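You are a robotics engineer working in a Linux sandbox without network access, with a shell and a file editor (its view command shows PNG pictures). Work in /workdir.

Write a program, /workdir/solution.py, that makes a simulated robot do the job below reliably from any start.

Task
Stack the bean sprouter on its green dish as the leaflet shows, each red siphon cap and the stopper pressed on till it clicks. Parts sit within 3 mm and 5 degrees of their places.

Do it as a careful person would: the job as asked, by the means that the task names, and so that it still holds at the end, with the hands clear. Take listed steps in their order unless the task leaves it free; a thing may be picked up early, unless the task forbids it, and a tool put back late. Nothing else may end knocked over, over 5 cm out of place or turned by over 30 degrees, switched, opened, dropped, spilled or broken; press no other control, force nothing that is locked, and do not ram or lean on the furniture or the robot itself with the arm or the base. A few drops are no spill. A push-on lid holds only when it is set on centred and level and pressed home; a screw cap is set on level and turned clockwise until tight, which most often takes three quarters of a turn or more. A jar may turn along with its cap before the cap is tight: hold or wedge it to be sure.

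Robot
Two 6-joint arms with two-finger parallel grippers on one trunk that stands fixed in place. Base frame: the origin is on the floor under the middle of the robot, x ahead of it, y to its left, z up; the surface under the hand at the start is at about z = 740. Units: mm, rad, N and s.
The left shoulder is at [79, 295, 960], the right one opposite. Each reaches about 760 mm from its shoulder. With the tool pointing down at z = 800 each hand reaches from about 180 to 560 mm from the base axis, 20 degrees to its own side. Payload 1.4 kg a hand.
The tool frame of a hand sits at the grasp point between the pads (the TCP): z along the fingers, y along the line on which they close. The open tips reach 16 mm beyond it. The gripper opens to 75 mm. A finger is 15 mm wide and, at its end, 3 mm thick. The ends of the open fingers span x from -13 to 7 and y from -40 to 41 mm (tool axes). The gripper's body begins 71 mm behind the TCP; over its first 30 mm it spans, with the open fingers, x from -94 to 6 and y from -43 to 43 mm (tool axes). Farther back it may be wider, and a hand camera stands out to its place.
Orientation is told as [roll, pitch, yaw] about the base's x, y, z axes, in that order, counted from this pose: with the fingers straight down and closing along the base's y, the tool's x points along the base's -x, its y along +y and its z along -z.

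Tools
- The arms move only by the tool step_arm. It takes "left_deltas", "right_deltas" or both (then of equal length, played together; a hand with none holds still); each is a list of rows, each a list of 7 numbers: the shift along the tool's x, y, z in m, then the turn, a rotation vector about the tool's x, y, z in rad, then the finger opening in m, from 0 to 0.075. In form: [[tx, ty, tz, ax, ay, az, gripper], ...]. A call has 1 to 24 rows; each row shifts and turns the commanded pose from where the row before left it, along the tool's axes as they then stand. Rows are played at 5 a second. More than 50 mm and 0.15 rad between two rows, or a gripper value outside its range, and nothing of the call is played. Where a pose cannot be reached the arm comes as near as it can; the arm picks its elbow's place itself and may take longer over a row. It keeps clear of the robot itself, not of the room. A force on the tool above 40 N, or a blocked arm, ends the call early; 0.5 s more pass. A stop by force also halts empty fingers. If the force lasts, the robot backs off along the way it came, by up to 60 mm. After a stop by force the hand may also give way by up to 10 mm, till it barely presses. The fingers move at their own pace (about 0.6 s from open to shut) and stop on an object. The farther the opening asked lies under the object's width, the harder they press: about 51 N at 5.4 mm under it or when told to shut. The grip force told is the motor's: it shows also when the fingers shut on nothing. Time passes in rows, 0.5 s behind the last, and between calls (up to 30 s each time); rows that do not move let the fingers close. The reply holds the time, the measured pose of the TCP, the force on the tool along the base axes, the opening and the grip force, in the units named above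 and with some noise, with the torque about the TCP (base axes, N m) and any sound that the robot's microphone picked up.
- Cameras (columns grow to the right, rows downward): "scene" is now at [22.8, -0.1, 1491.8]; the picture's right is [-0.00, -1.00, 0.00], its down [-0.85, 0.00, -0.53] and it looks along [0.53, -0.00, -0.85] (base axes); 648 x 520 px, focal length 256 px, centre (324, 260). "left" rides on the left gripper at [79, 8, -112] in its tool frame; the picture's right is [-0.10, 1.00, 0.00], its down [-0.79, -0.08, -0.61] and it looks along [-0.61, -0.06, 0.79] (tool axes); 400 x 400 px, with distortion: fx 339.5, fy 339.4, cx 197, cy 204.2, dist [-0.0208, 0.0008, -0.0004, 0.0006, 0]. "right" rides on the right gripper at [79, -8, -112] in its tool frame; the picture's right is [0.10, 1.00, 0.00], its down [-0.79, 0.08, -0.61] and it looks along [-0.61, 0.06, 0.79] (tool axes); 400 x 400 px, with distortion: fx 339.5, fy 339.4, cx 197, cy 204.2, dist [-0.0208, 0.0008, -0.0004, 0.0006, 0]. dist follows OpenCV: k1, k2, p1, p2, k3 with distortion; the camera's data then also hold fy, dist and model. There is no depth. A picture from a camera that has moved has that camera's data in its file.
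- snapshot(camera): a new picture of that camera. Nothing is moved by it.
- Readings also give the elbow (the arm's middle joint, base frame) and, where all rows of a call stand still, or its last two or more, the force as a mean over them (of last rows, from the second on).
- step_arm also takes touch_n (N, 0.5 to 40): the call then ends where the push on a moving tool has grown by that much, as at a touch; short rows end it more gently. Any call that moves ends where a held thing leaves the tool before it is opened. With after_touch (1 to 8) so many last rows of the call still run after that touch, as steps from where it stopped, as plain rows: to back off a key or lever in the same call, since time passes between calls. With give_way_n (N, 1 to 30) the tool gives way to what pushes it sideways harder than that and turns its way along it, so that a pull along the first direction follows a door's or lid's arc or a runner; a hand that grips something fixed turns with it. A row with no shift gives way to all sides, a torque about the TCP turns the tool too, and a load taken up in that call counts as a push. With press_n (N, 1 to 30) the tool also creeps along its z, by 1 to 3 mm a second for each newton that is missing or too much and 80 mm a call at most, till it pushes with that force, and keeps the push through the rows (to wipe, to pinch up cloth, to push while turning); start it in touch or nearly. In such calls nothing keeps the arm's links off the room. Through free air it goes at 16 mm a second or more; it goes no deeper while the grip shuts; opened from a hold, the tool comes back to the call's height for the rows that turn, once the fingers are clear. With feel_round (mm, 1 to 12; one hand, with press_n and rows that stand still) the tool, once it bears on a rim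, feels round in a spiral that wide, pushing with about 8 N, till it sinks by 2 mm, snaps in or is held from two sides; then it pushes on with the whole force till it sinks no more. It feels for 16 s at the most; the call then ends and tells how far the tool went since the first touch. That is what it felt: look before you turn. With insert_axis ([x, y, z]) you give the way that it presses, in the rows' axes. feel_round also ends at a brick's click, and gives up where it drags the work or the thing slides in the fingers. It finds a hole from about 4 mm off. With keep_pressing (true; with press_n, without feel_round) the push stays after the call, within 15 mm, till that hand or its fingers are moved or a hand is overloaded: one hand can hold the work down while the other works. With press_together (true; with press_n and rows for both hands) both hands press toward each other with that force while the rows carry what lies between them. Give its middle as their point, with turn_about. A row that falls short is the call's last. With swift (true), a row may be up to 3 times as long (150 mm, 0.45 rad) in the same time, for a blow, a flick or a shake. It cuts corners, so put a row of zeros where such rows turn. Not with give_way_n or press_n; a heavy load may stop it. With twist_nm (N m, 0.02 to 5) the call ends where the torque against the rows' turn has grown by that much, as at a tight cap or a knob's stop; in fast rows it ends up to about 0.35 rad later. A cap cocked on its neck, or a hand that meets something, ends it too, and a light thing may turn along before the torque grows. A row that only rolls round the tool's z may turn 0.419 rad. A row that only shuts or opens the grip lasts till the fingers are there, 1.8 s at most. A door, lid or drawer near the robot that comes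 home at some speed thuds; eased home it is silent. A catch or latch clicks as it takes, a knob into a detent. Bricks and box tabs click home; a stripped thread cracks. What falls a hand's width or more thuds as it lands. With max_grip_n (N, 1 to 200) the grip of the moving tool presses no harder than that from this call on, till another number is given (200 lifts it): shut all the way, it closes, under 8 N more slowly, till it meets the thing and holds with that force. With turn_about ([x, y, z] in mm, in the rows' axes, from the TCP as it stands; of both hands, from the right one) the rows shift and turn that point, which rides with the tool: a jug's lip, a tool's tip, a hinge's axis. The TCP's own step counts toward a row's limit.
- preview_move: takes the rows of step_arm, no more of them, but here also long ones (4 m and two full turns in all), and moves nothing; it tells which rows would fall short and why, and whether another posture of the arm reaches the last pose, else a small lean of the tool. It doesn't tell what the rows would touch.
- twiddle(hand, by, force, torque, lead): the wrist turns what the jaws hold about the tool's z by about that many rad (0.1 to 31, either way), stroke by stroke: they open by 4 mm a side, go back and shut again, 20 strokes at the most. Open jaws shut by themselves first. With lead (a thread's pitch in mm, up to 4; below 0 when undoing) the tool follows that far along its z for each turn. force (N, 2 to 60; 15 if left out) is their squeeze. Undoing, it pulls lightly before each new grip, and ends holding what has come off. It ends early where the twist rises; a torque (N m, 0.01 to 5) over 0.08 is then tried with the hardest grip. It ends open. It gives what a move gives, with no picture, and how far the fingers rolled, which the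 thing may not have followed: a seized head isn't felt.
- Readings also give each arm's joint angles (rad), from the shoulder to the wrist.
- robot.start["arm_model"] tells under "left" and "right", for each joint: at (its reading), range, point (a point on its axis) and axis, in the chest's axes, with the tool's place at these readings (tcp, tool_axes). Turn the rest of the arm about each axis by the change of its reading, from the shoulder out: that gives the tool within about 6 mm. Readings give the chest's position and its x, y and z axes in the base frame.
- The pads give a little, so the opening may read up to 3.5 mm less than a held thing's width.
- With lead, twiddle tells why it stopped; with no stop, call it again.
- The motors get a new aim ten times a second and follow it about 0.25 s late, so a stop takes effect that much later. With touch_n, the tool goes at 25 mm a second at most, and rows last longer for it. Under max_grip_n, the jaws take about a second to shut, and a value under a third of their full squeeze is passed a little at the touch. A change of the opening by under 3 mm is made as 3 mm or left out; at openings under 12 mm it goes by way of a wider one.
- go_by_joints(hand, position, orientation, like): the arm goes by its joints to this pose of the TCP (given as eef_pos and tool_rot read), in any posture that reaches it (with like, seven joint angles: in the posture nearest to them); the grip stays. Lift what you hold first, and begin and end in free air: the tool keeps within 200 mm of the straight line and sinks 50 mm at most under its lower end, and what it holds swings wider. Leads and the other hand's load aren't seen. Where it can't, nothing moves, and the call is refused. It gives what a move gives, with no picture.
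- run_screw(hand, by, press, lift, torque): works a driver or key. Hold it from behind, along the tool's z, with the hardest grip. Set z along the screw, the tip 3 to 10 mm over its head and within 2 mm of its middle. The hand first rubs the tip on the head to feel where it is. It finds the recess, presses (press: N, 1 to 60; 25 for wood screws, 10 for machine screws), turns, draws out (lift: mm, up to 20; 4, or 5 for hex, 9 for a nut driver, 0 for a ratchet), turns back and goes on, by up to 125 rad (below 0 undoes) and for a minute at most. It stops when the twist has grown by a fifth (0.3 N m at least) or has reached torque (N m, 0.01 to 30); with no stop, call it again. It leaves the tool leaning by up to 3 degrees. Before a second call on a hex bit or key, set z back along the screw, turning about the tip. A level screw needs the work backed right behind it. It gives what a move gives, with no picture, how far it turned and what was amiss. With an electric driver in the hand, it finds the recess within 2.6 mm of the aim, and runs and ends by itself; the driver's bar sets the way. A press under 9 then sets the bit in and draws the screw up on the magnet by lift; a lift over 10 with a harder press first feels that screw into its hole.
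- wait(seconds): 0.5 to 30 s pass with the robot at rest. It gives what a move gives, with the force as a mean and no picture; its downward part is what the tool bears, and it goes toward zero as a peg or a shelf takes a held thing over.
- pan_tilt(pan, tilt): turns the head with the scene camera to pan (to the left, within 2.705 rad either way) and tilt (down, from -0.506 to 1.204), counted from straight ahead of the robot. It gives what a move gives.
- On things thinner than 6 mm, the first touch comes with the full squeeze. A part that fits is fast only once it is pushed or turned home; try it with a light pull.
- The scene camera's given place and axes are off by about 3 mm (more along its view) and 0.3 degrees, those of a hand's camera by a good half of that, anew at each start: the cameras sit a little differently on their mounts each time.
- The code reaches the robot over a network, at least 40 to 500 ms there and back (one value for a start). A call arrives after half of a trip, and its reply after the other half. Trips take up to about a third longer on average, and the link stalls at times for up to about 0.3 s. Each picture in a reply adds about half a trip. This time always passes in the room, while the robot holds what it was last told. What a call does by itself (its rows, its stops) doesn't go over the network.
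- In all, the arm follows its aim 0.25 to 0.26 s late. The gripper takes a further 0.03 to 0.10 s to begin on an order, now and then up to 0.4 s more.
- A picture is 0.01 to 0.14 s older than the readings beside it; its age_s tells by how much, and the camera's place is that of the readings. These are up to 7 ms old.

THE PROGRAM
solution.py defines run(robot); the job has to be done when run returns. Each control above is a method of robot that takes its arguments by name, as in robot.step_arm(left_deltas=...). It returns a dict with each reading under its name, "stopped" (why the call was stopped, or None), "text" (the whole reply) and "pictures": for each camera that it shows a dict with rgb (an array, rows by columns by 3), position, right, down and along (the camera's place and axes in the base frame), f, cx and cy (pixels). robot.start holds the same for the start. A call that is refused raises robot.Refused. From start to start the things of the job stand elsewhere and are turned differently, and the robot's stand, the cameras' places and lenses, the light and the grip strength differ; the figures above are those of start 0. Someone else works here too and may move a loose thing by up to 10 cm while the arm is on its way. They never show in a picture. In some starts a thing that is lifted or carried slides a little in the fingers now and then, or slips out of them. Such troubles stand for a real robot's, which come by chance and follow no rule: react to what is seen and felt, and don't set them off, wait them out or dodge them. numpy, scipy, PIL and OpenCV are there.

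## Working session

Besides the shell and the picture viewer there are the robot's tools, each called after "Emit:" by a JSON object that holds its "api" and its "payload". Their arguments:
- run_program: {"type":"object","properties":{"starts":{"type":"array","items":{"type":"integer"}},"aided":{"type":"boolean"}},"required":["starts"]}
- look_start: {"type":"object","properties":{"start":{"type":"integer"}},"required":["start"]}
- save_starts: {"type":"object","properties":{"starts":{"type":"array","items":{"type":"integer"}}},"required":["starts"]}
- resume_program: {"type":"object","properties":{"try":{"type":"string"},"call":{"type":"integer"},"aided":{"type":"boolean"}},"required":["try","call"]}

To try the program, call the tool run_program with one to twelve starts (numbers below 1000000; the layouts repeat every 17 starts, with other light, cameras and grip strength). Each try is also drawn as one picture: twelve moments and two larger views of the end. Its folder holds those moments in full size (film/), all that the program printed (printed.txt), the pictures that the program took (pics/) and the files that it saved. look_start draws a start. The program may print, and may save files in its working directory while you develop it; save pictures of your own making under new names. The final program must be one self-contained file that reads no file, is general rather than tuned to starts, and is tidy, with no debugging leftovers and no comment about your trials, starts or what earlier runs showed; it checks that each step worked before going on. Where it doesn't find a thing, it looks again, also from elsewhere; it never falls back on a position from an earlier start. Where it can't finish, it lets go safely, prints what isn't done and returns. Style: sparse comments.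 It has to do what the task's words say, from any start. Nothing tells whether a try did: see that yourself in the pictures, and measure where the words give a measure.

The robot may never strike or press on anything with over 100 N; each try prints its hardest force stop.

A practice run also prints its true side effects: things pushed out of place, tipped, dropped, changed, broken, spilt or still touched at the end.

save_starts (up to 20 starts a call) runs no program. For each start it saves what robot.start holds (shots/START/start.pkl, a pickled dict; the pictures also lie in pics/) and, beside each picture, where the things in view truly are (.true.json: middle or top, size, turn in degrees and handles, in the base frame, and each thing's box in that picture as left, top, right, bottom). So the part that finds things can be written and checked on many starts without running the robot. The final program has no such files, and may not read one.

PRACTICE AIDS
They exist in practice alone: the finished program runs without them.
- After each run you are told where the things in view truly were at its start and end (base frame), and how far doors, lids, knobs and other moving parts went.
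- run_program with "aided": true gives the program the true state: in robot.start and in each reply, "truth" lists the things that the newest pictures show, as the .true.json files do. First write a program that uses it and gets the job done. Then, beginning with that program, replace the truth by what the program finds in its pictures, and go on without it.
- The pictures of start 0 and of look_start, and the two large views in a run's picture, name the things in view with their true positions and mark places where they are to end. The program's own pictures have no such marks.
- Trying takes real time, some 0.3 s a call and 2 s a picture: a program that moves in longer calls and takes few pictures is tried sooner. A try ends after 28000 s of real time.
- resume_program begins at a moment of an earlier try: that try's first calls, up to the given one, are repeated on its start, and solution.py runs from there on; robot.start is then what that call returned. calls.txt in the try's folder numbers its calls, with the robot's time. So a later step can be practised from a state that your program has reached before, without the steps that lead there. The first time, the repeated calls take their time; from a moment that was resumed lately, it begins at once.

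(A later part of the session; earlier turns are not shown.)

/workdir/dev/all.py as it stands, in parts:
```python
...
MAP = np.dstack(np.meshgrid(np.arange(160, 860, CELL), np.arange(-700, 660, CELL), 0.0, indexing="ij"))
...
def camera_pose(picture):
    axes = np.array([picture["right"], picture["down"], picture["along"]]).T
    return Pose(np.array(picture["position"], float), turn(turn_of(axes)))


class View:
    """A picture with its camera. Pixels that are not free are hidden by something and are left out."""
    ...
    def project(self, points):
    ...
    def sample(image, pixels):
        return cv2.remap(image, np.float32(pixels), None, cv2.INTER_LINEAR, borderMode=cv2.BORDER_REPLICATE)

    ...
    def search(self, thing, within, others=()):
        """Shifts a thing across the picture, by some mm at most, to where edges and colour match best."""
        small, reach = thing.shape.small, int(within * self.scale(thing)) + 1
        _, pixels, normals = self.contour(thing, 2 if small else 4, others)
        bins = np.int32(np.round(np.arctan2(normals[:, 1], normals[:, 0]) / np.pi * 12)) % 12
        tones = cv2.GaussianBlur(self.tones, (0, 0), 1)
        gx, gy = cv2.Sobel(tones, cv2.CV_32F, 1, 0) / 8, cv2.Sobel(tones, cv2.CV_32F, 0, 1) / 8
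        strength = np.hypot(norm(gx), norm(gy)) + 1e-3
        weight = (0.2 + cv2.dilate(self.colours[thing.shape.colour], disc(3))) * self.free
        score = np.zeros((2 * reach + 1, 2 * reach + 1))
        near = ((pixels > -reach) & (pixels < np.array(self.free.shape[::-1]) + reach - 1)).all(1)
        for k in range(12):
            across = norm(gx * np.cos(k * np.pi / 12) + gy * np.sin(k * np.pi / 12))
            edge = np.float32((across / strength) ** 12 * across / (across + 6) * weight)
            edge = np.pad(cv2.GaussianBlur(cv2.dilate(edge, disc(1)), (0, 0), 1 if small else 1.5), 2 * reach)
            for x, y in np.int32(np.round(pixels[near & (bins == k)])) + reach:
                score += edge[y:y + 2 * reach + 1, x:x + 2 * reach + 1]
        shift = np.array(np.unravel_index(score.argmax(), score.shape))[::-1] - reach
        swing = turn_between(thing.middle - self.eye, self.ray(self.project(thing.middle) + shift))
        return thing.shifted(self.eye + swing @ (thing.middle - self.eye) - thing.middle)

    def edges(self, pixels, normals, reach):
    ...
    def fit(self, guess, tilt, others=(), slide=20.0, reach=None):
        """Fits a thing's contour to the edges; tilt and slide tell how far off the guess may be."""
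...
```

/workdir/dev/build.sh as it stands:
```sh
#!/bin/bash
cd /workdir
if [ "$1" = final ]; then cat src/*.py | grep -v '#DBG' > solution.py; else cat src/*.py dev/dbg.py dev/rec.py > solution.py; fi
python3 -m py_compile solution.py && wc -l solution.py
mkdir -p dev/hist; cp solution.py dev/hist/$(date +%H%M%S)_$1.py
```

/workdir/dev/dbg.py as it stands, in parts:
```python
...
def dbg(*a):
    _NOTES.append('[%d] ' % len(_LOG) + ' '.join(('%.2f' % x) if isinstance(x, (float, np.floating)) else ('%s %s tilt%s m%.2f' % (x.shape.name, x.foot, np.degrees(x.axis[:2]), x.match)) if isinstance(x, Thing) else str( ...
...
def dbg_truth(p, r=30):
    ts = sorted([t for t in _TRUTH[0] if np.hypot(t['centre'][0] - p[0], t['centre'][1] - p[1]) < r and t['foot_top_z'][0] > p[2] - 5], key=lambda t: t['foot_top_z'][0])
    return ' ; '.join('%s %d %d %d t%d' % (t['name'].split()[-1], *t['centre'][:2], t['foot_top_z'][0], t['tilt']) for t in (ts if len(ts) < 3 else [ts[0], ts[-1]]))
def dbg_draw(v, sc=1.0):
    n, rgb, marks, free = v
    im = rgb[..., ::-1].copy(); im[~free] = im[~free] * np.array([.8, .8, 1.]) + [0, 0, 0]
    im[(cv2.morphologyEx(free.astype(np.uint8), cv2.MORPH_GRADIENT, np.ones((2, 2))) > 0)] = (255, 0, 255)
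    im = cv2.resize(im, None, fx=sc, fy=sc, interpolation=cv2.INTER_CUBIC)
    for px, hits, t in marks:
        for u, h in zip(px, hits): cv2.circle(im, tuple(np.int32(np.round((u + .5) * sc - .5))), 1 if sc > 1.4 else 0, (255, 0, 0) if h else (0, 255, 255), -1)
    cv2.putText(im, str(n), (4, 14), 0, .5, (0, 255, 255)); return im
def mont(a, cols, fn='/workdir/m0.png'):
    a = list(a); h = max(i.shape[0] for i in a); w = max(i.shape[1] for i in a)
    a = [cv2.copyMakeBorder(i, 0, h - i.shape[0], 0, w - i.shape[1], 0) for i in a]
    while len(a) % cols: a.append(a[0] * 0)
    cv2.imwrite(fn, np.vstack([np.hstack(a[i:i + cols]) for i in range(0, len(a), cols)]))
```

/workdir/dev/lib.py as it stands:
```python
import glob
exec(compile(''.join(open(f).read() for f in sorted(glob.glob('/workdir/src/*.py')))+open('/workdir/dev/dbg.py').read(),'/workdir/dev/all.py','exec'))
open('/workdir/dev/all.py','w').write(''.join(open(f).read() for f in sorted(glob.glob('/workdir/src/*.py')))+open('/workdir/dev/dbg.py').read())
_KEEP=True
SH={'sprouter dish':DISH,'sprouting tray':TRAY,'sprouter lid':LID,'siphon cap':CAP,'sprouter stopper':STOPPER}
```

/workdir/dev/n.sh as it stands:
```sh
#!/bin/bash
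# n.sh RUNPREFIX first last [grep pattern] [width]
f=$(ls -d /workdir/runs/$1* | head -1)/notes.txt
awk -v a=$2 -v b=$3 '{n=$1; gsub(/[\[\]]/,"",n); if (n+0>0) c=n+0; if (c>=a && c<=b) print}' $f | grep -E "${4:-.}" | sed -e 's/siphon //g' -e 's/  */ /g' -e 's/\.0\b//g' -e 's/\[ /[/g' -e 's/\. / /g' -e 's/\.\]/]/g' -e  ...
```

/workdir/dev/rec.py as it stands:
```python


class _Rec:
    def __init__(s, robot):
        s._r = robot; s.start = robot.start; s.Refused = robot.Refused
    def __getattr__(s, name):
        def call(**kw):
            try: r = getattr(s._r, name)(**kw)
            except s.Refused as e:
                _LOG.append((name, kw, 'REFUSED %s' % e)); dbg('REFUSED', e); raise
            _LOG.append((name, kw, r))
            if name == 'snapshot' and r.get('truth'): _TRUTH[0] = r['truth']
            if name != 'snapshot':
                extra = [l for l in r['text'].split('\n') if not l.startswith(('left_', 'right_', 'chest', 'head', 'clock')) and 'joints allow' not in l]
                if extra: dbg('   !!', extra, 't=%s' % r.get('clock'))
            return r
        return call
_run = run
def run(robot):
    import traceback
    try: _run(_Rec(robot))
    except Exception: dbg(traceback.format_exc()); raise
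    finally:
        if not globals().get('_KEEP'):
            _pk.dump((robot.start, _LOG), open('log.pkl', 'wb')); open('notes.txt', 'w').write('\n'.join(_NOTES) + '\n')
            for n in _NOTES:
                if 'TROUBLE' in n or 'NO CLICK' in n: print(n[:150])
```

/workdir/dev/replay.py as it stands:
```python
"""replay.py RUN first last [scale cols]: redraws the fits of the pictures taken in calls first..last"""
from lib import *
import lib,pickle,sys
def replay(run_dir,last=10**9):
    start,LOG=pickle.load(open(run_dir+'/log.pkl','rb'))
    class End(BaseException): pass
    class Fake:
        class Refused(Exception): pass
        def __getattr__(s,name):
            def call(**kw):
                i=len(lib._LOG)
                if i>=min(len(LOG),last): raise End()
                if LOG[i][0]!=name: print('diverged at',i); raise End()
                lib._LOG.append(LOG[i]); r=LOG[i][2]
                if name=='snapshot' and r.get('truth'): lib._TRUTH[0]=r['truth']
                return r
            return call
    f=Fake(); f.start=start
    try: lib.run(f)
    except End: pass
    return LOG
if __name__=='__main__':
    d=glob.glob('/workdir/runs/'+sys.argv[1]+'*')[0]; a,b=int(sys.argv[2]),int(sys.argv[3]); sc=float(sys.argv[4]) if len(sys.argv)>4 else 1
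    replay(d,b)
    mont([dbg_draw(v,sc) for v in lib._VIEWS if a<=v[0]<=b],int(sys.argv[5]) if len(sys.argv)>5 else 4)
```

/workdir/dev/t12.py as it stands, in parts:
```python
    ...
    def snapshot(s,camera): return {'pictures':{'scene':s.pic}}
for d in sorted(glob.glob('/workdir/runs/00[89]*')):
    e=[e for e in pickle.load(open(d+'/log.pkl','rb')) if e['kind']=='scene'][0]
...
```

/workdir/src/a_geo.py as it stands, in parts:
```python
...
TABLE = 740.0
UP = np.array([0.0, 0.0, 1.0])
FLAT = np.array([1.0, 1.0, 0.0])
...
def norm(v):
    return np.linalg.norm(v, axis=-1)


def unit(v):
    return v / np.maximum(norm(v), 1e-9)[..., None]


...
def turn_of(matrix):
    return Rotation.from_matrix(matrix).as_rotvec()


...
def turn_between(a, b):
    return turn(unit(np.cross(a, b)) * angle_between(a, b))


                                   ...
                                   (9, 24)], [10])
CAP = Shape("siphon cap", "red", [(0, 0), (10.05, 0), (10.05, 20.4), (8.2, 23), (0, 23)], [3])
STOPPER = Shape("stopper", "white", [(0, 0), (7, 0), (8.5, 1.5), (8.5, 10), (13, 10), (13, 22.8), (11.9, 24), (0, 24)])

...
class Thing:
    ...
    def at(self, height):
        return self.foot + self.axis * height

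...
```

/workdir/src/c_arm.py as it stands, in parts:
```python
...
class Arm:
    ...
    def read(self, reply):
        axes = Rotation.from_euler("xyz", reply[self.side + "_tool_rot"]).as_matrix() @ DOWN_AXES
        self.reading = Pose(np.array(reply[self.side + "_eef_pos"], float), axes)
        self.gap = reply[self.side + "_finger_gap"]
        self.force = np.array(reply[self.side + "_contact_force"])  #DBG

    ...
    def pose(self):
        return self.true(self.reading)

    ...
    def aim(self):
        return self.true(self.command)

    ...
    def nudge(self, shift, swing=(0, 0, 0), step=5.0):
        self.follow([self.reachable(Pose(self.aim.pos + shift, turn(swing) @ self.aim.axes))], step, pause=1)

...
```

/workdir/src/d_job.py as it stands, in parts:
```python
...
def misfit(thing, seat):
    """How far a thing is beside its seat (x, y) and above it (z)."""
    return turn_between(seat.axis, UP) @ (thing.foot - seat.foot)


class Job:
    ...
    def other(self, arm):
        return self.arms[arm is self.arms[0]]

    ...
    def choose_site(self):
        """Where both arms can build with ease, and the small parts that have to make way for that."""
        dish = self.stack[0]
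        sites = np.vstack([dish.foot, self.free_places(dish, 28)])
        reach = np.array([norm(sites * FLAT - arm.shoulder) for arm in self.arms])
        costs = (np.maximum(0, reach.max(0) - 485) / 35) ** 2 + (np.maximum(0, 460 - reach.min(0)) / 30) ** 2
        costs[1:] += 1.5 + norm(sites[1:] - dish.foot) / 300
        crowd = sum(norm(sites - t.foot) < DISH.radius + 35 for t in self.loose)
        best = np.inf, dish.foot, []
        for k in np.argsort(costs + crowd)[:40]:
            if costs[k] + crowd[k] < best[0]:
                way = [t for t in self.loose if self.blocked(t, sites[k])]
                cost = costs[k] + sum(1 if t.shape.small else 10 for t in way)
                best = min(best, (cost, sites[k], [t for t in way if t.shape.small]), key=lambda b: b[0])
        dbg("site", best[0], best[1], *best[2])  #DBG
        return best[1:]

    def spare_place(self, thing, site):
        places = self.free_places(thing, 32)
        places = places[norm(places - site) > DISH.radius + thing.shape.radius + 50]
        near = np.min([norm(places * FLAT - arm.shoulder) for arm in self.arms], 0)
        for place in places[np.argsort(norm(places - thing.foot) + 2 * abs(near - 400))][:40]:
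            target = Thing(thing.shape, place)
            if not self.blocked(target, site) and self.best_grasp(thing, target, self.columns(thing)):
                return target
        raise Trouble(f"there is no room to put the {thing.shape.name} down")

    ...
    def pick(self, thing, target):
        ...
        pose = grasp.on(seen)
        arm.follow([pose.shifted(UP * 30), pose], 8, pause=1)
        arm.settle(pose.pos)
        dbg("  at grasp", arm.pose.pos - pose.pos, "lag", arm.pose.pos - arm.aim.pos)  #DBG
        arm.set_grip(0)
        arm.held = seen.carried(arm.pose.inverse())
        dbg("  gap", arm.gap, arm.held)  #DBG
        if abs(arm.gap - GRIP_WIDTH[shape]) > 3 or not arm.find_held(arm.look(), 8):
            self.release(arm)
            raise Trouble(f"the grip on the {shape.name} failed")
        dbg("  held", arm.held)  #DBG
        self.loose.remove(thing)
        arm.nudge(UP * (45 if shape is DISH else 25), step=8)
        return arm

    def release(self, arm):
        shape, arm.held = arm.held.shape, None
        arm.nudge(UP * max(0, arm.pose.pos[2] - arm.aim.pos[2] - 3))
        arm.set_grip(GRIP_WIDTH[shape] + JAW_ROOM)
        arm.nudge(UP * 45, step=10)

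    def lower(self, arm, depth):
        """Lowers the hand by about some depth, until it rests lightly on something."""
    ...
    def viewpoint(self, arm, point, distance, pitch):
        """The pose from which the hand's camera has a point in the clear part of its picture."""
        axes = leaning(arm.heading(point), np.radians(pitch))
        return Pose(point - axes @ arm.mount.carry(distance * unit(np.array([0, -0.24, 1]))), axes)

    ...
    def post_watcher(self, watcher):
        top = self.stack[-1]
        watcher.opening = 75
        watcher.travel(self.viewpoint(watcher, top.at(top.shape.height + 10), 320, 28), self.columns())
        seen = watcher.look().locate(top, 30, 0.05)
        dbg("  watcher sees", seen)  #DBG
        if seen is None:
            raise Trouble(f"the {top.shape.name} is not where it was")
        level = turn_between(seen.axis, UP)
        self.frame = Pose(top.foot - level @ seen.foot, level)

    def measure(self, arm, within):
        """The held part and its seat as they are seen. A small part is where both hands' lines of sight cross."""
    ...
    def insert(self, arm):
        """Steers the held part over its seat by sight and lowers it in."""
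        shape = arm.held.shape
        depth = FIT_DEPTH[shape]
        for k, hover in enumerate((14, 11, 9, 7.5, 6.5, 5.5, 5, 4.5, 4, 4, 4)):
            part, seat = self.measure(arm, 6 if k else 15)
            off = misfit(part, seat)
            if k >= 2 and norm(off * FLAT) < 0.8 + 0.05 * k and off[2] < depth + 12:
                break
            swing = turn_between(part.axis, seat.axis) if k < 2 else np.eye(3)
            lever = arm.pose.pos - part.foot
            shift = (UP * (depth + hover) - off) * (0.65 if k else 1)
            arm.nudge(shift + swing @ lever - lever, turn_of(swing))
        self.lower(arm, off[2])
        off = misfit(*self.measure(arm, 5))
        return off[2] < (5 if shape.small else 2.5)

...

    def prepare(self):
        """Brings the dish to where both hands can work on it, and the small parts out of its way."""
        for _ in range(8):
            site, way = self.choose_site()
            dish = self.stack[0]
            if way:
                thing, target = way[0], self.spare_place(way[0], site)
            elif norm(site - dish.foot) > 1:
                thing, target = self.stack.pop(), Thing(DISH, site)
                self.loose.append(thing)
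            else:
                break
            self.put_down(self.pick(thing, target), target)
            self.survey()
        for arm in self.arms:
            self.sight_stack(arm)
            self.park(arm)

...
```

```bash
cd /workdir && dev/n.sh 012 0 36 . 150; echo; dev/n.sh 012 37 400 'depth|PICK|after|snap|off.*(cap|stopper) \[' 200
```

```text
[4] survey dish [501.6 41.7 740] m0.98 | lid [353.3 -172.6 740] m0.94 tray [311 305.4 740] m1.00 tray [559.9 -173.5 740] m0.96 tray [516.9 358.2 740] 
[4] site 1.75 [436 8 740]
[4] PICK dish [501.6 41.7 740] m0.98 left [0 15] 0.52
[7] seen dish [499 35.9 741.4] tilt[0.7 0.8] m0.95 dish 503 38 740 t0
[9] seen dish [499.3 36.8 741.7] tilt[0.7 0.9] m0.95 dish 503 38 740 t0
[12] at grasp [0.1 0.5 0.1] lag [1.8 2.2 4]
[13] gap 4.00 dish [3.2 -64 29.1] tilt[-15.1 0.5] m0.95
[14] held dish [3.4 -62.6 28.7] tilt[-14.8 0.5] m0.79
[15] PUT dish [436 8 740] m0.00
[17] down at [-5.2 7.7 2.1] lag [-5.2 7.7 9.1]
[23] survey dish [431.1 20.9 740] m0.98 | lid [353.4 -172.5 740] m0.95 tray [311.1 305.4 740] m1.00 tray [559.9 -173.4 740] m0.96 tray [516.9 358.2 74
[23] site 0.02 [431.1 20.9 740]
[26] TROUBLE the dish is not where it was
[29] survey dish [430.3 -29.4 740] m0.98 | lid [353.3 -172.6 740] m0.95 tray [311 305.4 740] m1.00 tray [559.9 -173.4 740] m0.96 tray [516.9 358.3 740
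[29] site 0.09 [430.3 -29.4 740]
[32] register left dish [428 -36.6 742.7] tilt[0.8 1.2] m0.87 lean [1.4 0.2 0] bias [1.1 5.2 -2.4]

[39] PICK tray [311 305.4 740] m1.00 left [-20 15] 0.38
[68] after [2 0.1 -0.7] tray [432.3 -29.4 772.5] tilt[0.3 0.6] m0.92 tray 432 -35 773 t0
[75] PICK cap [288 126 740] m0.80 left [0 15] 0.29
[91] depth 3.43 0.77 [0.7 -2.5 -0.9]
[91] off [3.4 -2.9 41.1] cap [433.7 -32.3 821.3] tilt[0.3 -0.1] m0.87 lag [1.9 0.1 2.4] held [1.5 0.7 24.1] | tray 432 -35 773 t0 ; cap 435 -37 821 t1
[94] depth 2.91 0.87 [0.5 -2.2 -1]
[94] off [-1 1.3 25.9] cap [429.3 -28.2 806.1] tilt[0.8 -0.7] m0.87 lag [1.4 0.6 -1.9] held [1.3 0.7 24.4] | tray 432 -35 773 t0 ; cap 431 -34 806 t1
[97] depth 3.00 0.83 [0.6 -2.3 -0.9]
[97] off [-1.7 1.3 25] cap [428.6 -28.2 805.2] tilt[0.2 -0.1] m0.87 lag [-0.1 1.7 -4.2] held [1.3 0.7 24.5] | tray 432 -35 773 t0 ; cap 430 -33 806 t2
[100] depth 3.36 0.76 [0.8 -2.5 -0.9]
[100] off [-0.5 -0.1 26.8] cap [429.8 -29.6 807] tilt[0 0.1] m0.87 lag [0.2 1.5 -3] held [1.4 0.7 24.3] | tray 432 -35 773 t0 ; cap 431 -35 807 t2
[104] depth -0.00 0.00 [0 0 0]
[104] off [-1 1 2.1] cap [429.3 -28.4 782.3] tilt[-0.7 -0] m0.90 lag [1.3 0.6 7.8] held [1.3 0.9 24.5] | tray 432 -35 773 t0 ; cap 432 -35 781 t2
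[108] !! ['heard: snap'] t=208.1
[114] after cap [428.2 -27.4 782.6] tilt[0.1 -0.5] m0.92 cap 432 -34 780 t0
[119] PICK tray [516.9 358.3 740] m0.91 left [0 15] 0.46
[149] after [1.1 -0.6 -0.4] tray [431.4 -30.1 810] tilt[-0.1 0.1] m0.84 tray 432 -35 810 t0
[156] PICK cap [330 42 740] m0.83 left [0 30] 1.53
[173] depth 3.87 0.97 [1.4 -3 -0.6]
[173] off [1.8 -5.6 42.3] cap [432.1 -35 859.7] tilt[0.8 0.2] m0.90 lag [2.4 -1 3.3] held [8.2 0.7 22.3] | tray 432 -35 810 t0 ; cap 434 -40 860 t1
[176] depth 3.74 0.98 [1.3 -3 -0.8]
[176] off [-1.9 0 24.5] cap [428.4 -29.4 841.9] tilt[0.5 0.1] m0.88 lag [1 -1.3 -2.8] held [8.1 0.7 22.3] | tray 432 -35 810 t0 ; cap 430 -35 842 t1
[179] depth 3.26 0.91 [1.2 -2.6 -0.8]
[179] off [0.5 2.2 26.1] cap [430.8 -27.3 843.5] tilt[-0.2 -0.1] m0.90 lag [1.8 0.4 -3.4] held [7.9 0.6 22.5] | tray 432 -35 810 t0 ; cap 433 -33 844 t1
[182] depth 3.42 0.94 [1.2 -2.7 -0.7]
[182] off [0.6 2.1 26.1] cap [430.9 -27.4 843.5] tilt[-0.2 -0] m0.90 lag [1.4 0.8 -3.6] held [8 0.6 22.4] | tray 432 -35 810 t0 ; cap 433 -33 844 t1
[185] depth 3.39 0.93 [1.2 -2.7 -0.8]
[185] off [0.6 2.1 26.2] cap [430.9 -27.4 843.6] tilt[-0.2 -0.1] m0.89 lag [1.3 1.8 -2.5] held [8 0.6 22.4] | tray 432 -35 810 t0 ; cap 433 -33 844 t1
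[188] depth 3.70 1.00 [1.4 -2.9 -0.7]
[188] off [1.2 1.1 26.4] cap [431.5 -28.3 843.8] tilt[-0.3 0.1] m0.89 lag [2.1 2.1 -0.5] held [8.1 0.6 22.3] | tray 432 -35 810 t0 ; cap 433 -34 844 t1
[191] depth 3.64 0.91 [1.4 -2.9 -0.8]
[191] off [2 -1.5 26.9] cap [432.3 -30.9 844.3] tilt[-0.7 0.4] m0.89 lag [3.4 0.6 2.3] held [8.1 0.7 22.3] | tray 432 -35 810 t0 ; cap 434 -36 844 t2
[194] depth 3.67 0.98 [1.3 -2.9 -0.8]
[194] off [0.3 0.1 22.5] cap [430.6 -29.3 839.9] tilt[-0.6 0.3] m0.91 lag [3 1 1.2] held [8 0.6 22.3] | tray 432 -35 810 t0 ; cap 432 -35 840 t1
[197] depth -0.00 0.00 [0 0 0]
[197] off [1.2 -1 0.8] cap [431.5 -30.5 818.2] tilt[-1.8 0.9] m0.77 lag [3.6 -0.4 8.3] held [5.5 0.6 25.6] | tray 433 -35 810 t0 ; cap 433 -36 818 t2
[201] !! ['heard: snap'] t=346.6
[207] after cap [429.4 -26.4 819.1] tilt[0.1 -0.3] m0.91 cap 433 -35 817 t0
[212] PICK tray [559.9 -173.4 740] m0.96 right [0 15] 0.52
[242] after [0.3 0.8 0.2] tray [430.6 -28.7 847.8] tilt[0.2 0] m0.77 tray 433 -35 847 t0
[249] PICK cap [624 154 740] m0.85 left [0 30] 2.07
[267] depth 3.64 1.00 [1.1 -3 -0.6]
[267] off [5.2 -1.4 38.5] cap [435.5 -30.8 893.1] tilt[0.7 -0.3] m0.84 lag [3.9 2.1 -0.5] held [9.6 0.6 22.4] | tray 433 -35 847 t0 ; cap 438 -36 893 t1
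[270] depth 4.08 1.00 [1.4 -3.3 -0.9]
[270] off [-1.2 0.3 28.8] cap [429.1 -29.1 883.4] tilt[0.2 0.1] m0.87 lag [3 2.3 -2.1] held [9.6 0.7 22.2] | tray 433 -35 847 t0 ; cap 432 -34 883 t1
[273] depth 3.77 0.97 [1.5 -2.9 -0.8]
[273] off [-0.4 -0.7 28.9] cap [429.9 -30.1 883.5] tilt[-0.3 0.3] m0.90 lag [3 1.4 -1.7] held [9.5 0.7 22.4] | tray 433 -35 847 t0 ; cap 433 -35 883 t1
[277] depth -0.00 0.00 [0 0 0]
[277] off [1.2 -1.2 0.9] cap [431.5 -30.6 855.5] tilt[-2.3 1.4] m0.72 lag [3.8 -0.1 9.1] held [7 0.7 25.6] | tray 433 -37 847 t0 ; cap 433 -37 855 t3
[280] !! ['heard: snap'] t=480.6
[286] after cap [429.9 -26.2 856.3] tilt[0.1 -0.3] m0.90 cap 433 -37 854 t0
[291] PICK lid [353.4 -172.5 740] m0.95 right [0 20] 0.45
[323] after [1.2 0.1 -0] lid [431.5 -29.3 884.8] tilt[-0.3 0.4] m0.89 lid 435 -37 884 t0
[330] PICK stopper [412 144 740] m0.99 left [0 25] 0.90
[349] depth 3.33 0.86 [1.1 -2.5 -0.7]
[349] off [5.1 -1.4 34.1] stopper [435.4 -30.8 934.9] tilt[0 -0.4] m0.76 lag [4.1 1.1 1.2] held [7.1 0.8 28.1] | lid 435 -37 884 t0 ; stopper 439 -38 934 t1
[352] depth 3.45 0.79 [1 -2.7 -0.9]
[352] off [-0.3 1.7 18.6] stopper [430 -27.7 919.4] tilt[1 -1.2] m0.80 lag [4.3 2.1 -3.5] held [7.3 0.8 27.9] | lid 435 -37 884 t0 ; stopper 434 -35 919 t1
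[355] depth 3.51 0.73 [1.1 -2.7 -0.7]
[355] off [-1.1 0.6 19.8] stopper [429.2 -28.9 920.6] tilt[-0 0] m0.80 lag [3.3 2.1 -3.9] held [7.4 0.7 27.8] | lid 435 -37 884 t0 ; stopper 433 -36 920 t0
[358] depth 3.53 0.76 [1.1 -2.7 -0.8]
[358] off [-1.1 0.5 19.8] stopper [429.2 -28.9 920.6] tilt[-0 0] m0.80 lag [2.7 2.5 -3.4] held [7.4 0.7 27.8] | lid 435 -37 884 t0 ; stopper 433 -36 920 t0
[361] depth 3.52 0.74 [1 -2.7 -0.7]
[361] off [-0.4 -0.2 20.1] stopper [429.9 -29.6 920.9] tilt[-0.1 0.1] m0.80 lag [2.7 2.4 -1.9] held [7.4 0.7 27.8] | lid 435 -37 884 t0 ; stopper 434 -36 921 t1
[365] depth 3.24 0.89 [0.7 -2.7 -0.8]
[365] off [0.9 -1.3 0.8] stopper [431.2 -30.8 901.6] tilt[-0.4 0.5] m0.69 lag [3.3 0.8 9.4] held [7.4 0.7 27.8] | lid 435 -37 884 t0 ; stopper 435 -37 901 t1
[370] !! ['heard: snap'] t=620.2
[376] after stopper [429.7 -26.7 902.1] tilt[0 -0.1] m0.91 stopper 435 -37 900 t0
```

View /workdir/runs/012_start23/film.png

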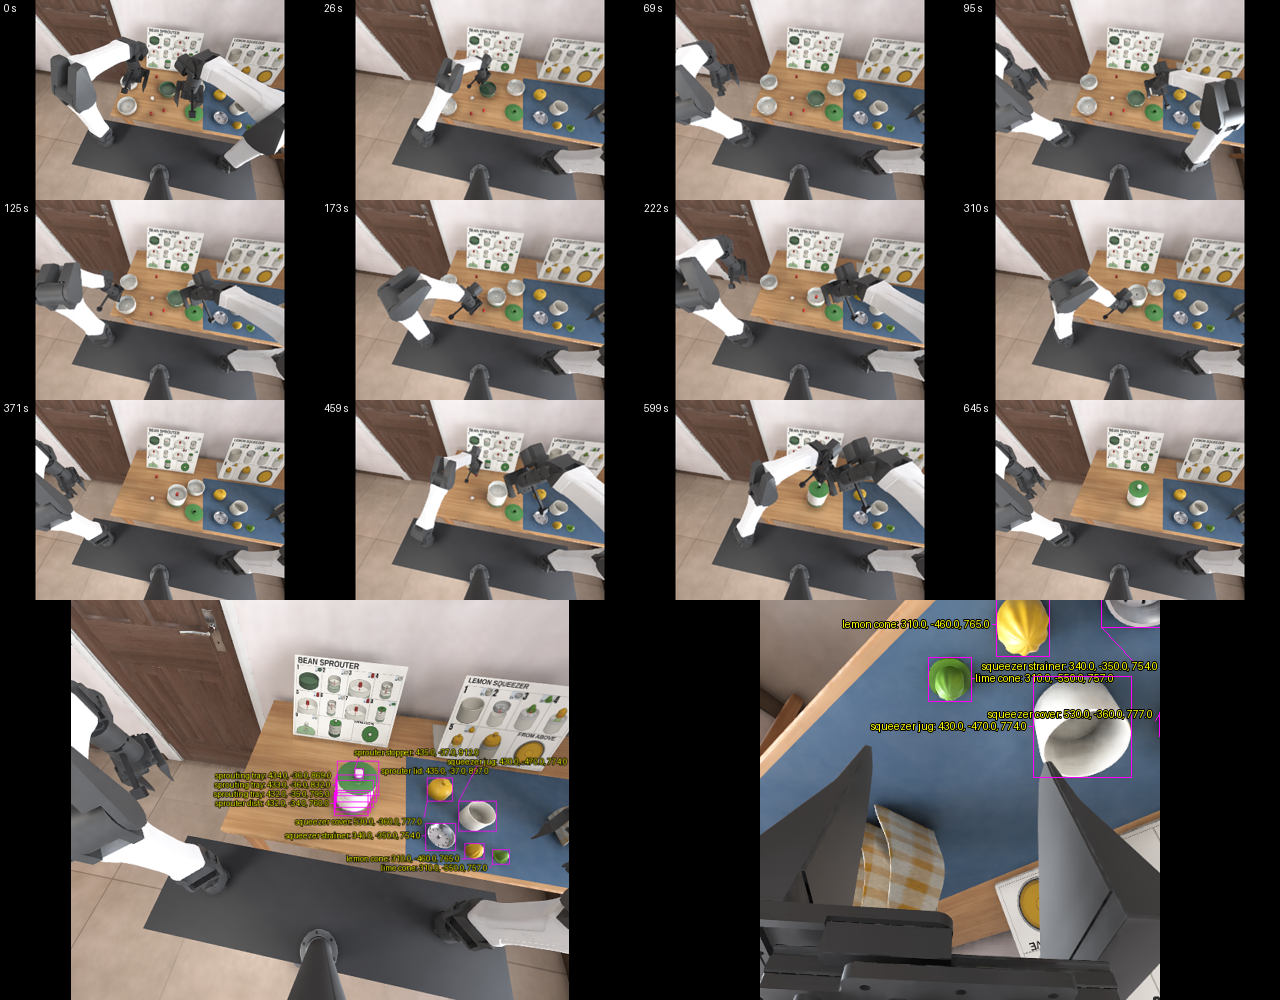

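```bash
cd /workdir/dev && cat > t13.py <<'E'
from replay import *
import lib
out=[]
ow=Job.watch
def watch(self,w):
    v=ow(self,w); n=len(lib._LOG)
    if len(self.stack)>1 and self.todo[0].small:
        top=v.fit(self.stack[-1],0.03,reach=4); d=v.fit(self.stack[0],0.03,self.stack[1:],reach=5)
        ax=unit(top.axis+d.axis)
        def sh(ax):
            ray=unit(d.middle-v.eye); vec=top.foot-d.foot; H=self.stack[-1].foot[2]-TABLE
            vec=vec-ray*(vec@ax-H)/(ray@ax); return (turn_between(ax,UP)@vec)[:2]
        print(n,'top',np.degrees(top.axis[:2]),'%.2f'%top.match,'dish',d.foot,np.degrees(d.axis[:2]),'%.2f'%d.match,'shear',sh(top.axis),sh(d.axis),'|',dbg_truth(self.stack[0].foot).split(';')[0],dbg_truth(self.stack[-1].foot).split(';')[0])
        if n in(100,104,273,361,365,194): out.append(v)
    return v
Job.watch=watch
replay(glob.glob('/workdir/runs/012*')[0])
mont([dbg_draw((0,v.rgb,v.marks,v.free),1.5)[:500,80:520] for v in out],3)
E
python3 t13.py
```

```text
91 top [0.1 0. ] 0.92 dish [430.  -28.4 736.6] [ 1.3 -0. ] 0.94 shear [2.7 0.9] [2.1 1. ] | dish 432 -34 740 t0  tray 432 -35 773 t0 
94 top [0.2 0.1] 0.90 dish [429.5 -28.6 737.6] [ 1.3 -0.2] 0.95 shear [2.5 0.4] [1.9 0.6] | dish 432 -34 740 t0  tray 432 -35 773 t0 
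97 top [0.1 0. ] 0.86 dish [429.4 -28.6 737.5] [ 1.5 -0.1] 0.93 shear [2.8 0.6] [2.  0.7] | dish 432 -34 740 t0  tray 432 -35 773 t0 
100 top [0.2 0.1] 0.90 dish [428.4 -29.4 740. ] [ 1.1 -0.4] 0.89 shear [ 1.7 -0.3] [1.3 0. ] | dish 432 -34 740 t0  tray 432 -35 773 t0 
104 top [0.2 0.1] 0.97 dish [428.2 -29.6 740.9] [ 1.1 -0.6] 0.85 shear [ 1.7 -0.8] [ 1.2 -0.3] | dish 432 -34 740 t0  tray 432 -35 773 t0 
173 top [0.1 0.1] 0.80 dish [428.4 -29.2 739.9] [0.7 0. ] 0.85 shear [ 1.8 -0.3] [ 1.  -0.3] | dish 432 -34 740 t0  tray 432 -35 810 t0 
176 top [0.1 0.2] 0.73 dish [428.4 -29.1 739.2] [ 0.8 -0. ] 0.81 shear [ 2.  -0.3] [ 1.2 -0.1] | dish 432 -34 740 t0  tray 432 -35 810 t0 
179 top [0. 0.] 0.77 dish [428.3 -29.2 739.5] [0.9 0.1] 0.83 shear [ 2.2 -0.1] [ 1.2 -0.2] | dish 432 -34 740 t0  tray 432 -35 810 t0 
182 top [0.1 0.1] 0.77 dish [428.6 -29.3 739.5] [0.7 0.1] 0.81 shear [ 1.9 -0.2] [ 1.2 -0.2] | dish 432 -34 740 t0  tray 432 -35 810 t0 
185 top [0.1 0.1] 0.78 dish [428.4 -29.4 739.8] [0.7 0.2] 0.84 shear [ 1.8 -0.2] [ 1.1 -0.3] | dish 432 -34 740 t0  tray 432 -35 810 t0 
188 top [0.1 0.2] 0.79 dish [428.2 -29.6 740.3] [0.7 0.1] 0.84 shear [ 1.7 -0.4] [ 1.  -0.4] | dish 432 -34 740 t0  tray 432 -35 810 t0 
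191 top [0.1 0.1] 0.76 dish [428.1 -29.6 740.2] [0.8 0.1] 0.86 shear [ 1.9 -0.4] [ 1.1 -0.3] | dish 432 -34 740 t0  tray 432 -35 810 t0 
194 top [0.1 0.2] 0.70 dish [428.3 -29.5 739.8] [0.8 0.1] 0.85 shear [ 1.9 -0.4] [ 1.1 -0.3] | dish 432 -34 740 t0  tray 432 -35 810 t0 
197 top [ 0. -0.] 0.79 dish [433.  -27.7 733.9] [-0.   0.1] 0.76 shear [2.  0.9] [2.  0.8] | dish 432 -34 740 t0  tray 433 -35 810 t0 
267 top [-0.   0.2] 0.76 dish [433.8 -24.6 730.8] [-0.4  0.2] 0.62 shear [ 1.9 -1. ] [ 2.6 -1. ] | dish 432 -34 740 t0  tray 433 -35 847 t0 
270 top [-0.1  0.1] 0.80 dish [430.7 -28.6 737.5] [-0.2 -0. ] 0.75 shear [ 1.2 -0.1] [1.4 0.2] | dish 432 -34 740 t0  tray 433 -35 847 t0 
273 top [-0.1  0.2] 0.79 dish [430.8 -28.6 737.3] [-0.2 -0. ] 0.72 shear [ 1.5 -0. ] [1.6 0.3] | dish 432 -34 740 t0  tray 433 -35 847 t0 
277 top [-0.1  0.1] 0.80 dish [433.4 -25.5 731.6] [-0.4  0.3] 0.56 shear [ 2.6 -1.9] [ 3.1 -2.3] | dish 432 -34 740 t0  tray 433 -37 847 t0 
349 top [-0.   0.1] 0.94 dish [430.3 -29.4 740. ] [0. 0.] 0.00 shear [-0.1 -0.3] [-0.1 -0.1] | dish 432 -34 740 t0  lid 435 -37 884 t0 
352 top [0.  0.1] 0.93 dish [430.3 -29.4 740. ] [0. 0.] 0.00 shear [-0.2 -0.4] [-0.1 -0.1] | dish 432 -34 740 t0  lid 435 -37 884 t0 
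355 top [-0.1  0. ] 0.93 dish [430.3 -29.4 740. ] [0. 0.] 0.00 shear [ 0.2 -0.1] [ 0.1 -0.1] | dish 432 -34 740 t0  lid 435 -37 884 t0 
358 top [0. 0.] 0.92 dish [430.3 -29.4 740. ] [0. 0.] 0.00 shear [ 0.  -0.2] [ 0.1 -0.1] | dish 432 -34 740 t0  lid 435 -37 884 t0 
361 top [0. 0.] 0.94 dish [430.3 -29.4 740. ] [0. 0.] 0.00 shear [ 0.  -0.2] [ 0.1 -0.1] | dish 432 -34 740 t0  lid 435 -37 884 t0 
365 top [0.1 0.1] 0.89 dish [430.3 -29.4 740. ] [0. 0.] 0.00 shear [-0.  -0.7] [ 0.2 -0.3] | dish 432 -34 740 t0  lid 435 -37 884 t0 
```

View /workdir/m0.png

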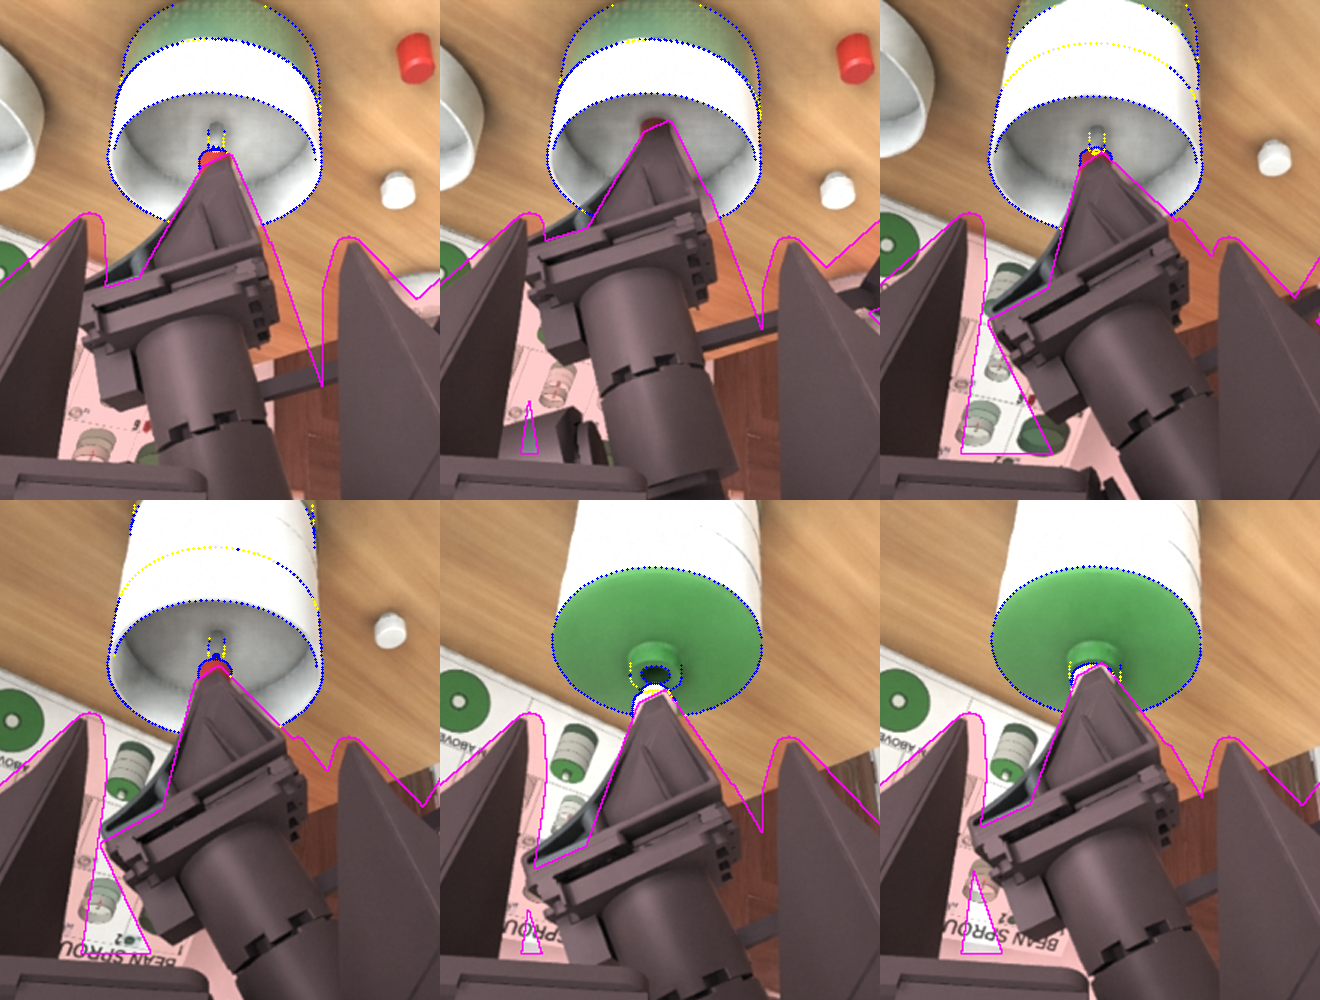

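```bash
cd /workdir && python3 - <<'E'
p='src/d_job.py'; s=open(p).read()
a=s.index("        for k, hover in enumerate("); b=s.index("        self.lower(arm, off[2])")
s=s[:a]+'''        for k in range(12):
            part, seat = self.measure(arm, 6 if k else 15)
            off = misfit(part, seat)
            if k and norm(off * FLAT) < 0.8 + 0.07 * k and off[2] < depth + 10:
                break
            swing = turn_between(part.axis, seat.axis) if k == 0 or part.tilt > 0.03 else np.eye(3)
            lever = arm.pose.pos - part.foot
            shift = (UP * (depth + 4) - off) * [0.7, 0.7, 0.45]
            arm.nudge(shift + swing @ lever - lever, turn_of(swing))
'''+s[b:]
s=s.replace("self.viewpoint(watcher, top.at(top.shape.height + 10), 320, 28)","self.viewpoint(watcher, 0.6 * top.middle + 0.4 * self.stack[0].middle, 320 + 8 * len(self.stack), 28)")
s=s.replace('''    def prepare(self):''','''    def straighten(self, arm):
        """Draws the lid by its stopper over the middle of the dish, as the play between the trays adds up."""
        for k in range(8):
            view = self.watch(self.other(arm))
            lid = view.fit(self.stack[-1], 0.03, reach=5)
            dish = view.fit(replace(self.stack[0], axis=lid.axis), 0.0001, self.stack[1:], reach=6)
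            ray, rise = dish.middle - view.eye, lid.foot - dish.at(self.stack[-1].foot[2] - TABLE)
            off = rise - ray * (rise @ lid.axis) / (ray @ lid.axis)
            dbg("     shear", off, lid.match, dish.match, "lag", arm.pose.pos - arm.aim.pos, "|", dbg_truth(self.stack[0].foot))  #DBG
            if min(lid.match, dish.match) < 0.5 or not 0.8 + 0.1 * k < norm(off) < 7:
                break
            arm.nudge(-0.7 * off)

    def prepare(self):''')
s=s.replace('''        self.release(arm)
        if shape.small:
            dbg("  after"''','''        if shape is STOPPER:
            self.straighten(arm)
        self.release(arm)
        if shape.small:
            dbg("  after"''')
s=s.replace("(np.maximum(0, reach.max(0) - 485) / 35) ** 2","(np.maximum(0, reach.max(0) - 485) / 22) ** 2")
s=s.replace('''        for place in places[np.argsort(norm(places - thing.foot) + 2 * abs(near - 400))][:40]:''','''        for place in places[np.argsort(norm(places - thing.foot) + 2 * abs(near - 400))][:400:4]:''')
open(p,'w').write(s)
p='src/a_geo.py'; s=open(p).read()
s=s.replace("[(0, 0), (10.05, 0), (10.05, 20.4), (8.2, 23), (0, 23)]","[(0, 0), (10.2, 0), (10.2, 20.7), (8.3, 23.3), (0, 23.3)]")
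s=s.replace("[(0, 0), (7, 0), (8.5, 1.5), (8.5, 10), (13, 10), (13, 22.8), (11.9, 24), (0, 24)]","[(0, 0), (7.1, 0), (8.6, 1.5), (8.6, 10), (13.2, 10), (13.2, 23), (12, 24.3),\n                                     (0, 24.3)]")
open(p,'w').write(s)
E
dev/build.sh; cd dev; python3 t12.py
```

```text
1065 solution.py
17 1.7 1.0 0.6 159 [588.  82.] [412. -16.] 1 l0/15:0.3 l0/15:0.4 r-20/20:0.8 l0/15:0.4 l40/25:1.6 r80/30:6.1 r0/15:0.3 l-80/35:5.3
18 1.7 0.4 0.6 155 [545. -38.] [448.  44.] 0 l0/15:0.3 r20/20:0.6 l0/15:0.5 l0/20:0.6 r0/20:1.0 l20/40:3.7 r0/25:1.0 r20/35:3.0
19 1.9 0.5 0.7 151 [514.  72.] [436.  -4.] 0 l0/15:0.3 l0/15:0.5 l20/20:0.9 l0/35:2.8 r-20/35:2.8 l0/45:6.7 r0/20:0.5 l0/20:0.5
20 2.0 0.3 0.5 133 [551. 106.] [460.  20.] 0 l0/15:0.3 l0/15:0.4 l0/15:0.5 l0/15:0.5 r-40/25:1.6 l0/35:2.5 l0/20:0.6 r0/25:1.3
21 1.6 1.9 2.5 151 [640.  58.] [592.   8.] 0 l0/35:2.5 l0/35:2.7 l0/40:3.8 l0/40:3.6 r-20/40:5.4 l0/40:3.9 l0/45:5.2 l0/45:5.3
22 1.6 0.5 0.5 149 [509. 135.] [436.  92.] 0 l0/15:0.3 l0/15:0.3 l0/20:0.7 r0/25:1.0 r-20/35:2.9 r0/30:1.9 l0/15:0.5 l-40/35:2.9
23 1.7 0.3 0.3 145 [502.  42.] [436.   8.] 0 l0/15:0.3 l0/15:0.3 l0/15:0.5 l20/30:1.7 r0/20:0.6 l0/30:1.7 r0/20:0.4 l20/20:0.6
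24 2.0 1.6 2.3 158 [601. -53.] [580.  -4.] 0 l0/35:2.4 r0/35:2.5 r0/35:2.7 r0/35:2.9 l0/40:3.7 l20/40:3.8 r0/45:5.0 r0/45:5.1
25 1.8 0.4 0.4 143 [541.  49.] [472.  -4.] 0 l-20/15:0.4 r0/15:0.3 l0/20:0.6 l0/20:0.5 r-20/20:1.0 l-20/25:1.0 r0/25:0.8 r-20/35:2.8
26 1.9 1.1 0.6 146 [486. 108.] [412.  68.] 1 l0/15:0.3 r0/15:0.4 l0/15:0.5 r20/30:1.7 r0/20:0.6 r40/35:4.1 r0/25:0.8 l0/15:0.4
27 2.0 0.7 1.0 152 [604.  68.] [508.   8.] 0 l0/20:0.5 l0/20:0.6 l40/25:1.7 l0/30:1.6 r-20/35:2.8 l-40/40:4.2 l0/30:1.7 l20/30:2.2
28 1.8 0.7 0.8 159 [583. -39.] [508.  -4.] 0 l0/20:0.6 r0/20:0.5 l20/25:1.2 r0/30:1.6 r-20/30:1.9 l20/40:3.8 r0/30:1.5 r0/30:2.0
29 1.9 1.3 1.7 162 [619.   7.] [568.  -4.] 0 r-20/30:2.3 r0/30:2.1 l0/35:2.4 r0/35:2.5 l0/40:3.8 r-20/35:3.4 r0/40:3.7 l0/45:5.1
30 1.8 1.5 0.3 150 [481.  51.] [436.  -4.] 1 l0/15:0.3 l0/15:0.3 l0/15:0.5 l0/15:0.3 r0/20:0.7 l0/35:2.6 r0/20:0.5 l20/20:0.7Traceback (most recent call last):
  File "/workdir/dev/t12.py", line 14, in <module>
    t=j.spare_place(way[0],site); out.append('%s->%s'%(way[0].foot[:2].round(),t.foot[:2])); j.loose.remove(way[0]); j.loose.append(t)
  File "/workdir/dev/all.py", line 773, in spare_place
    raise Trouble(f"there is no room to put the {thing.shape.name} down")
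lib.Trouble: there is no room to put the siphon cap down
```

```bash
cd /workdir/dev && cat > t14.py <<'E'
from lib import *
import pickle
ims=[]
for d in sorted(glob.glob('/workdir/runs/00[89]*')):
    e=[e for e in pickle.load(open(d+'/log.pkl','rb')) if e['kind']=='scene'][0]
    v=View(e['pic'],camera_pose(e['pic']))
    im=v.sample(v.rgb,v.project(MAP+UP*(TABLE+10)))[::-1,::-1,::-1][20:330,60:560].copy()
    im=cv2.resize(im,None,fx=.62,fy=.62,interpolation=cv2.INTER_AREA)
    u=lambda x,y:(int(((658-y)/2-60)*.62),int(((858-x)/2-20)*.62))
    cv2.circle(im,u(440,0),20,(255,0,255)); cv2.putText(im,d[-2:],(4,14),0,.5,(0,255,255)); ims.append(im)
mont(ims,4)
E
python3 t14.py
```

```text
(no output)
```

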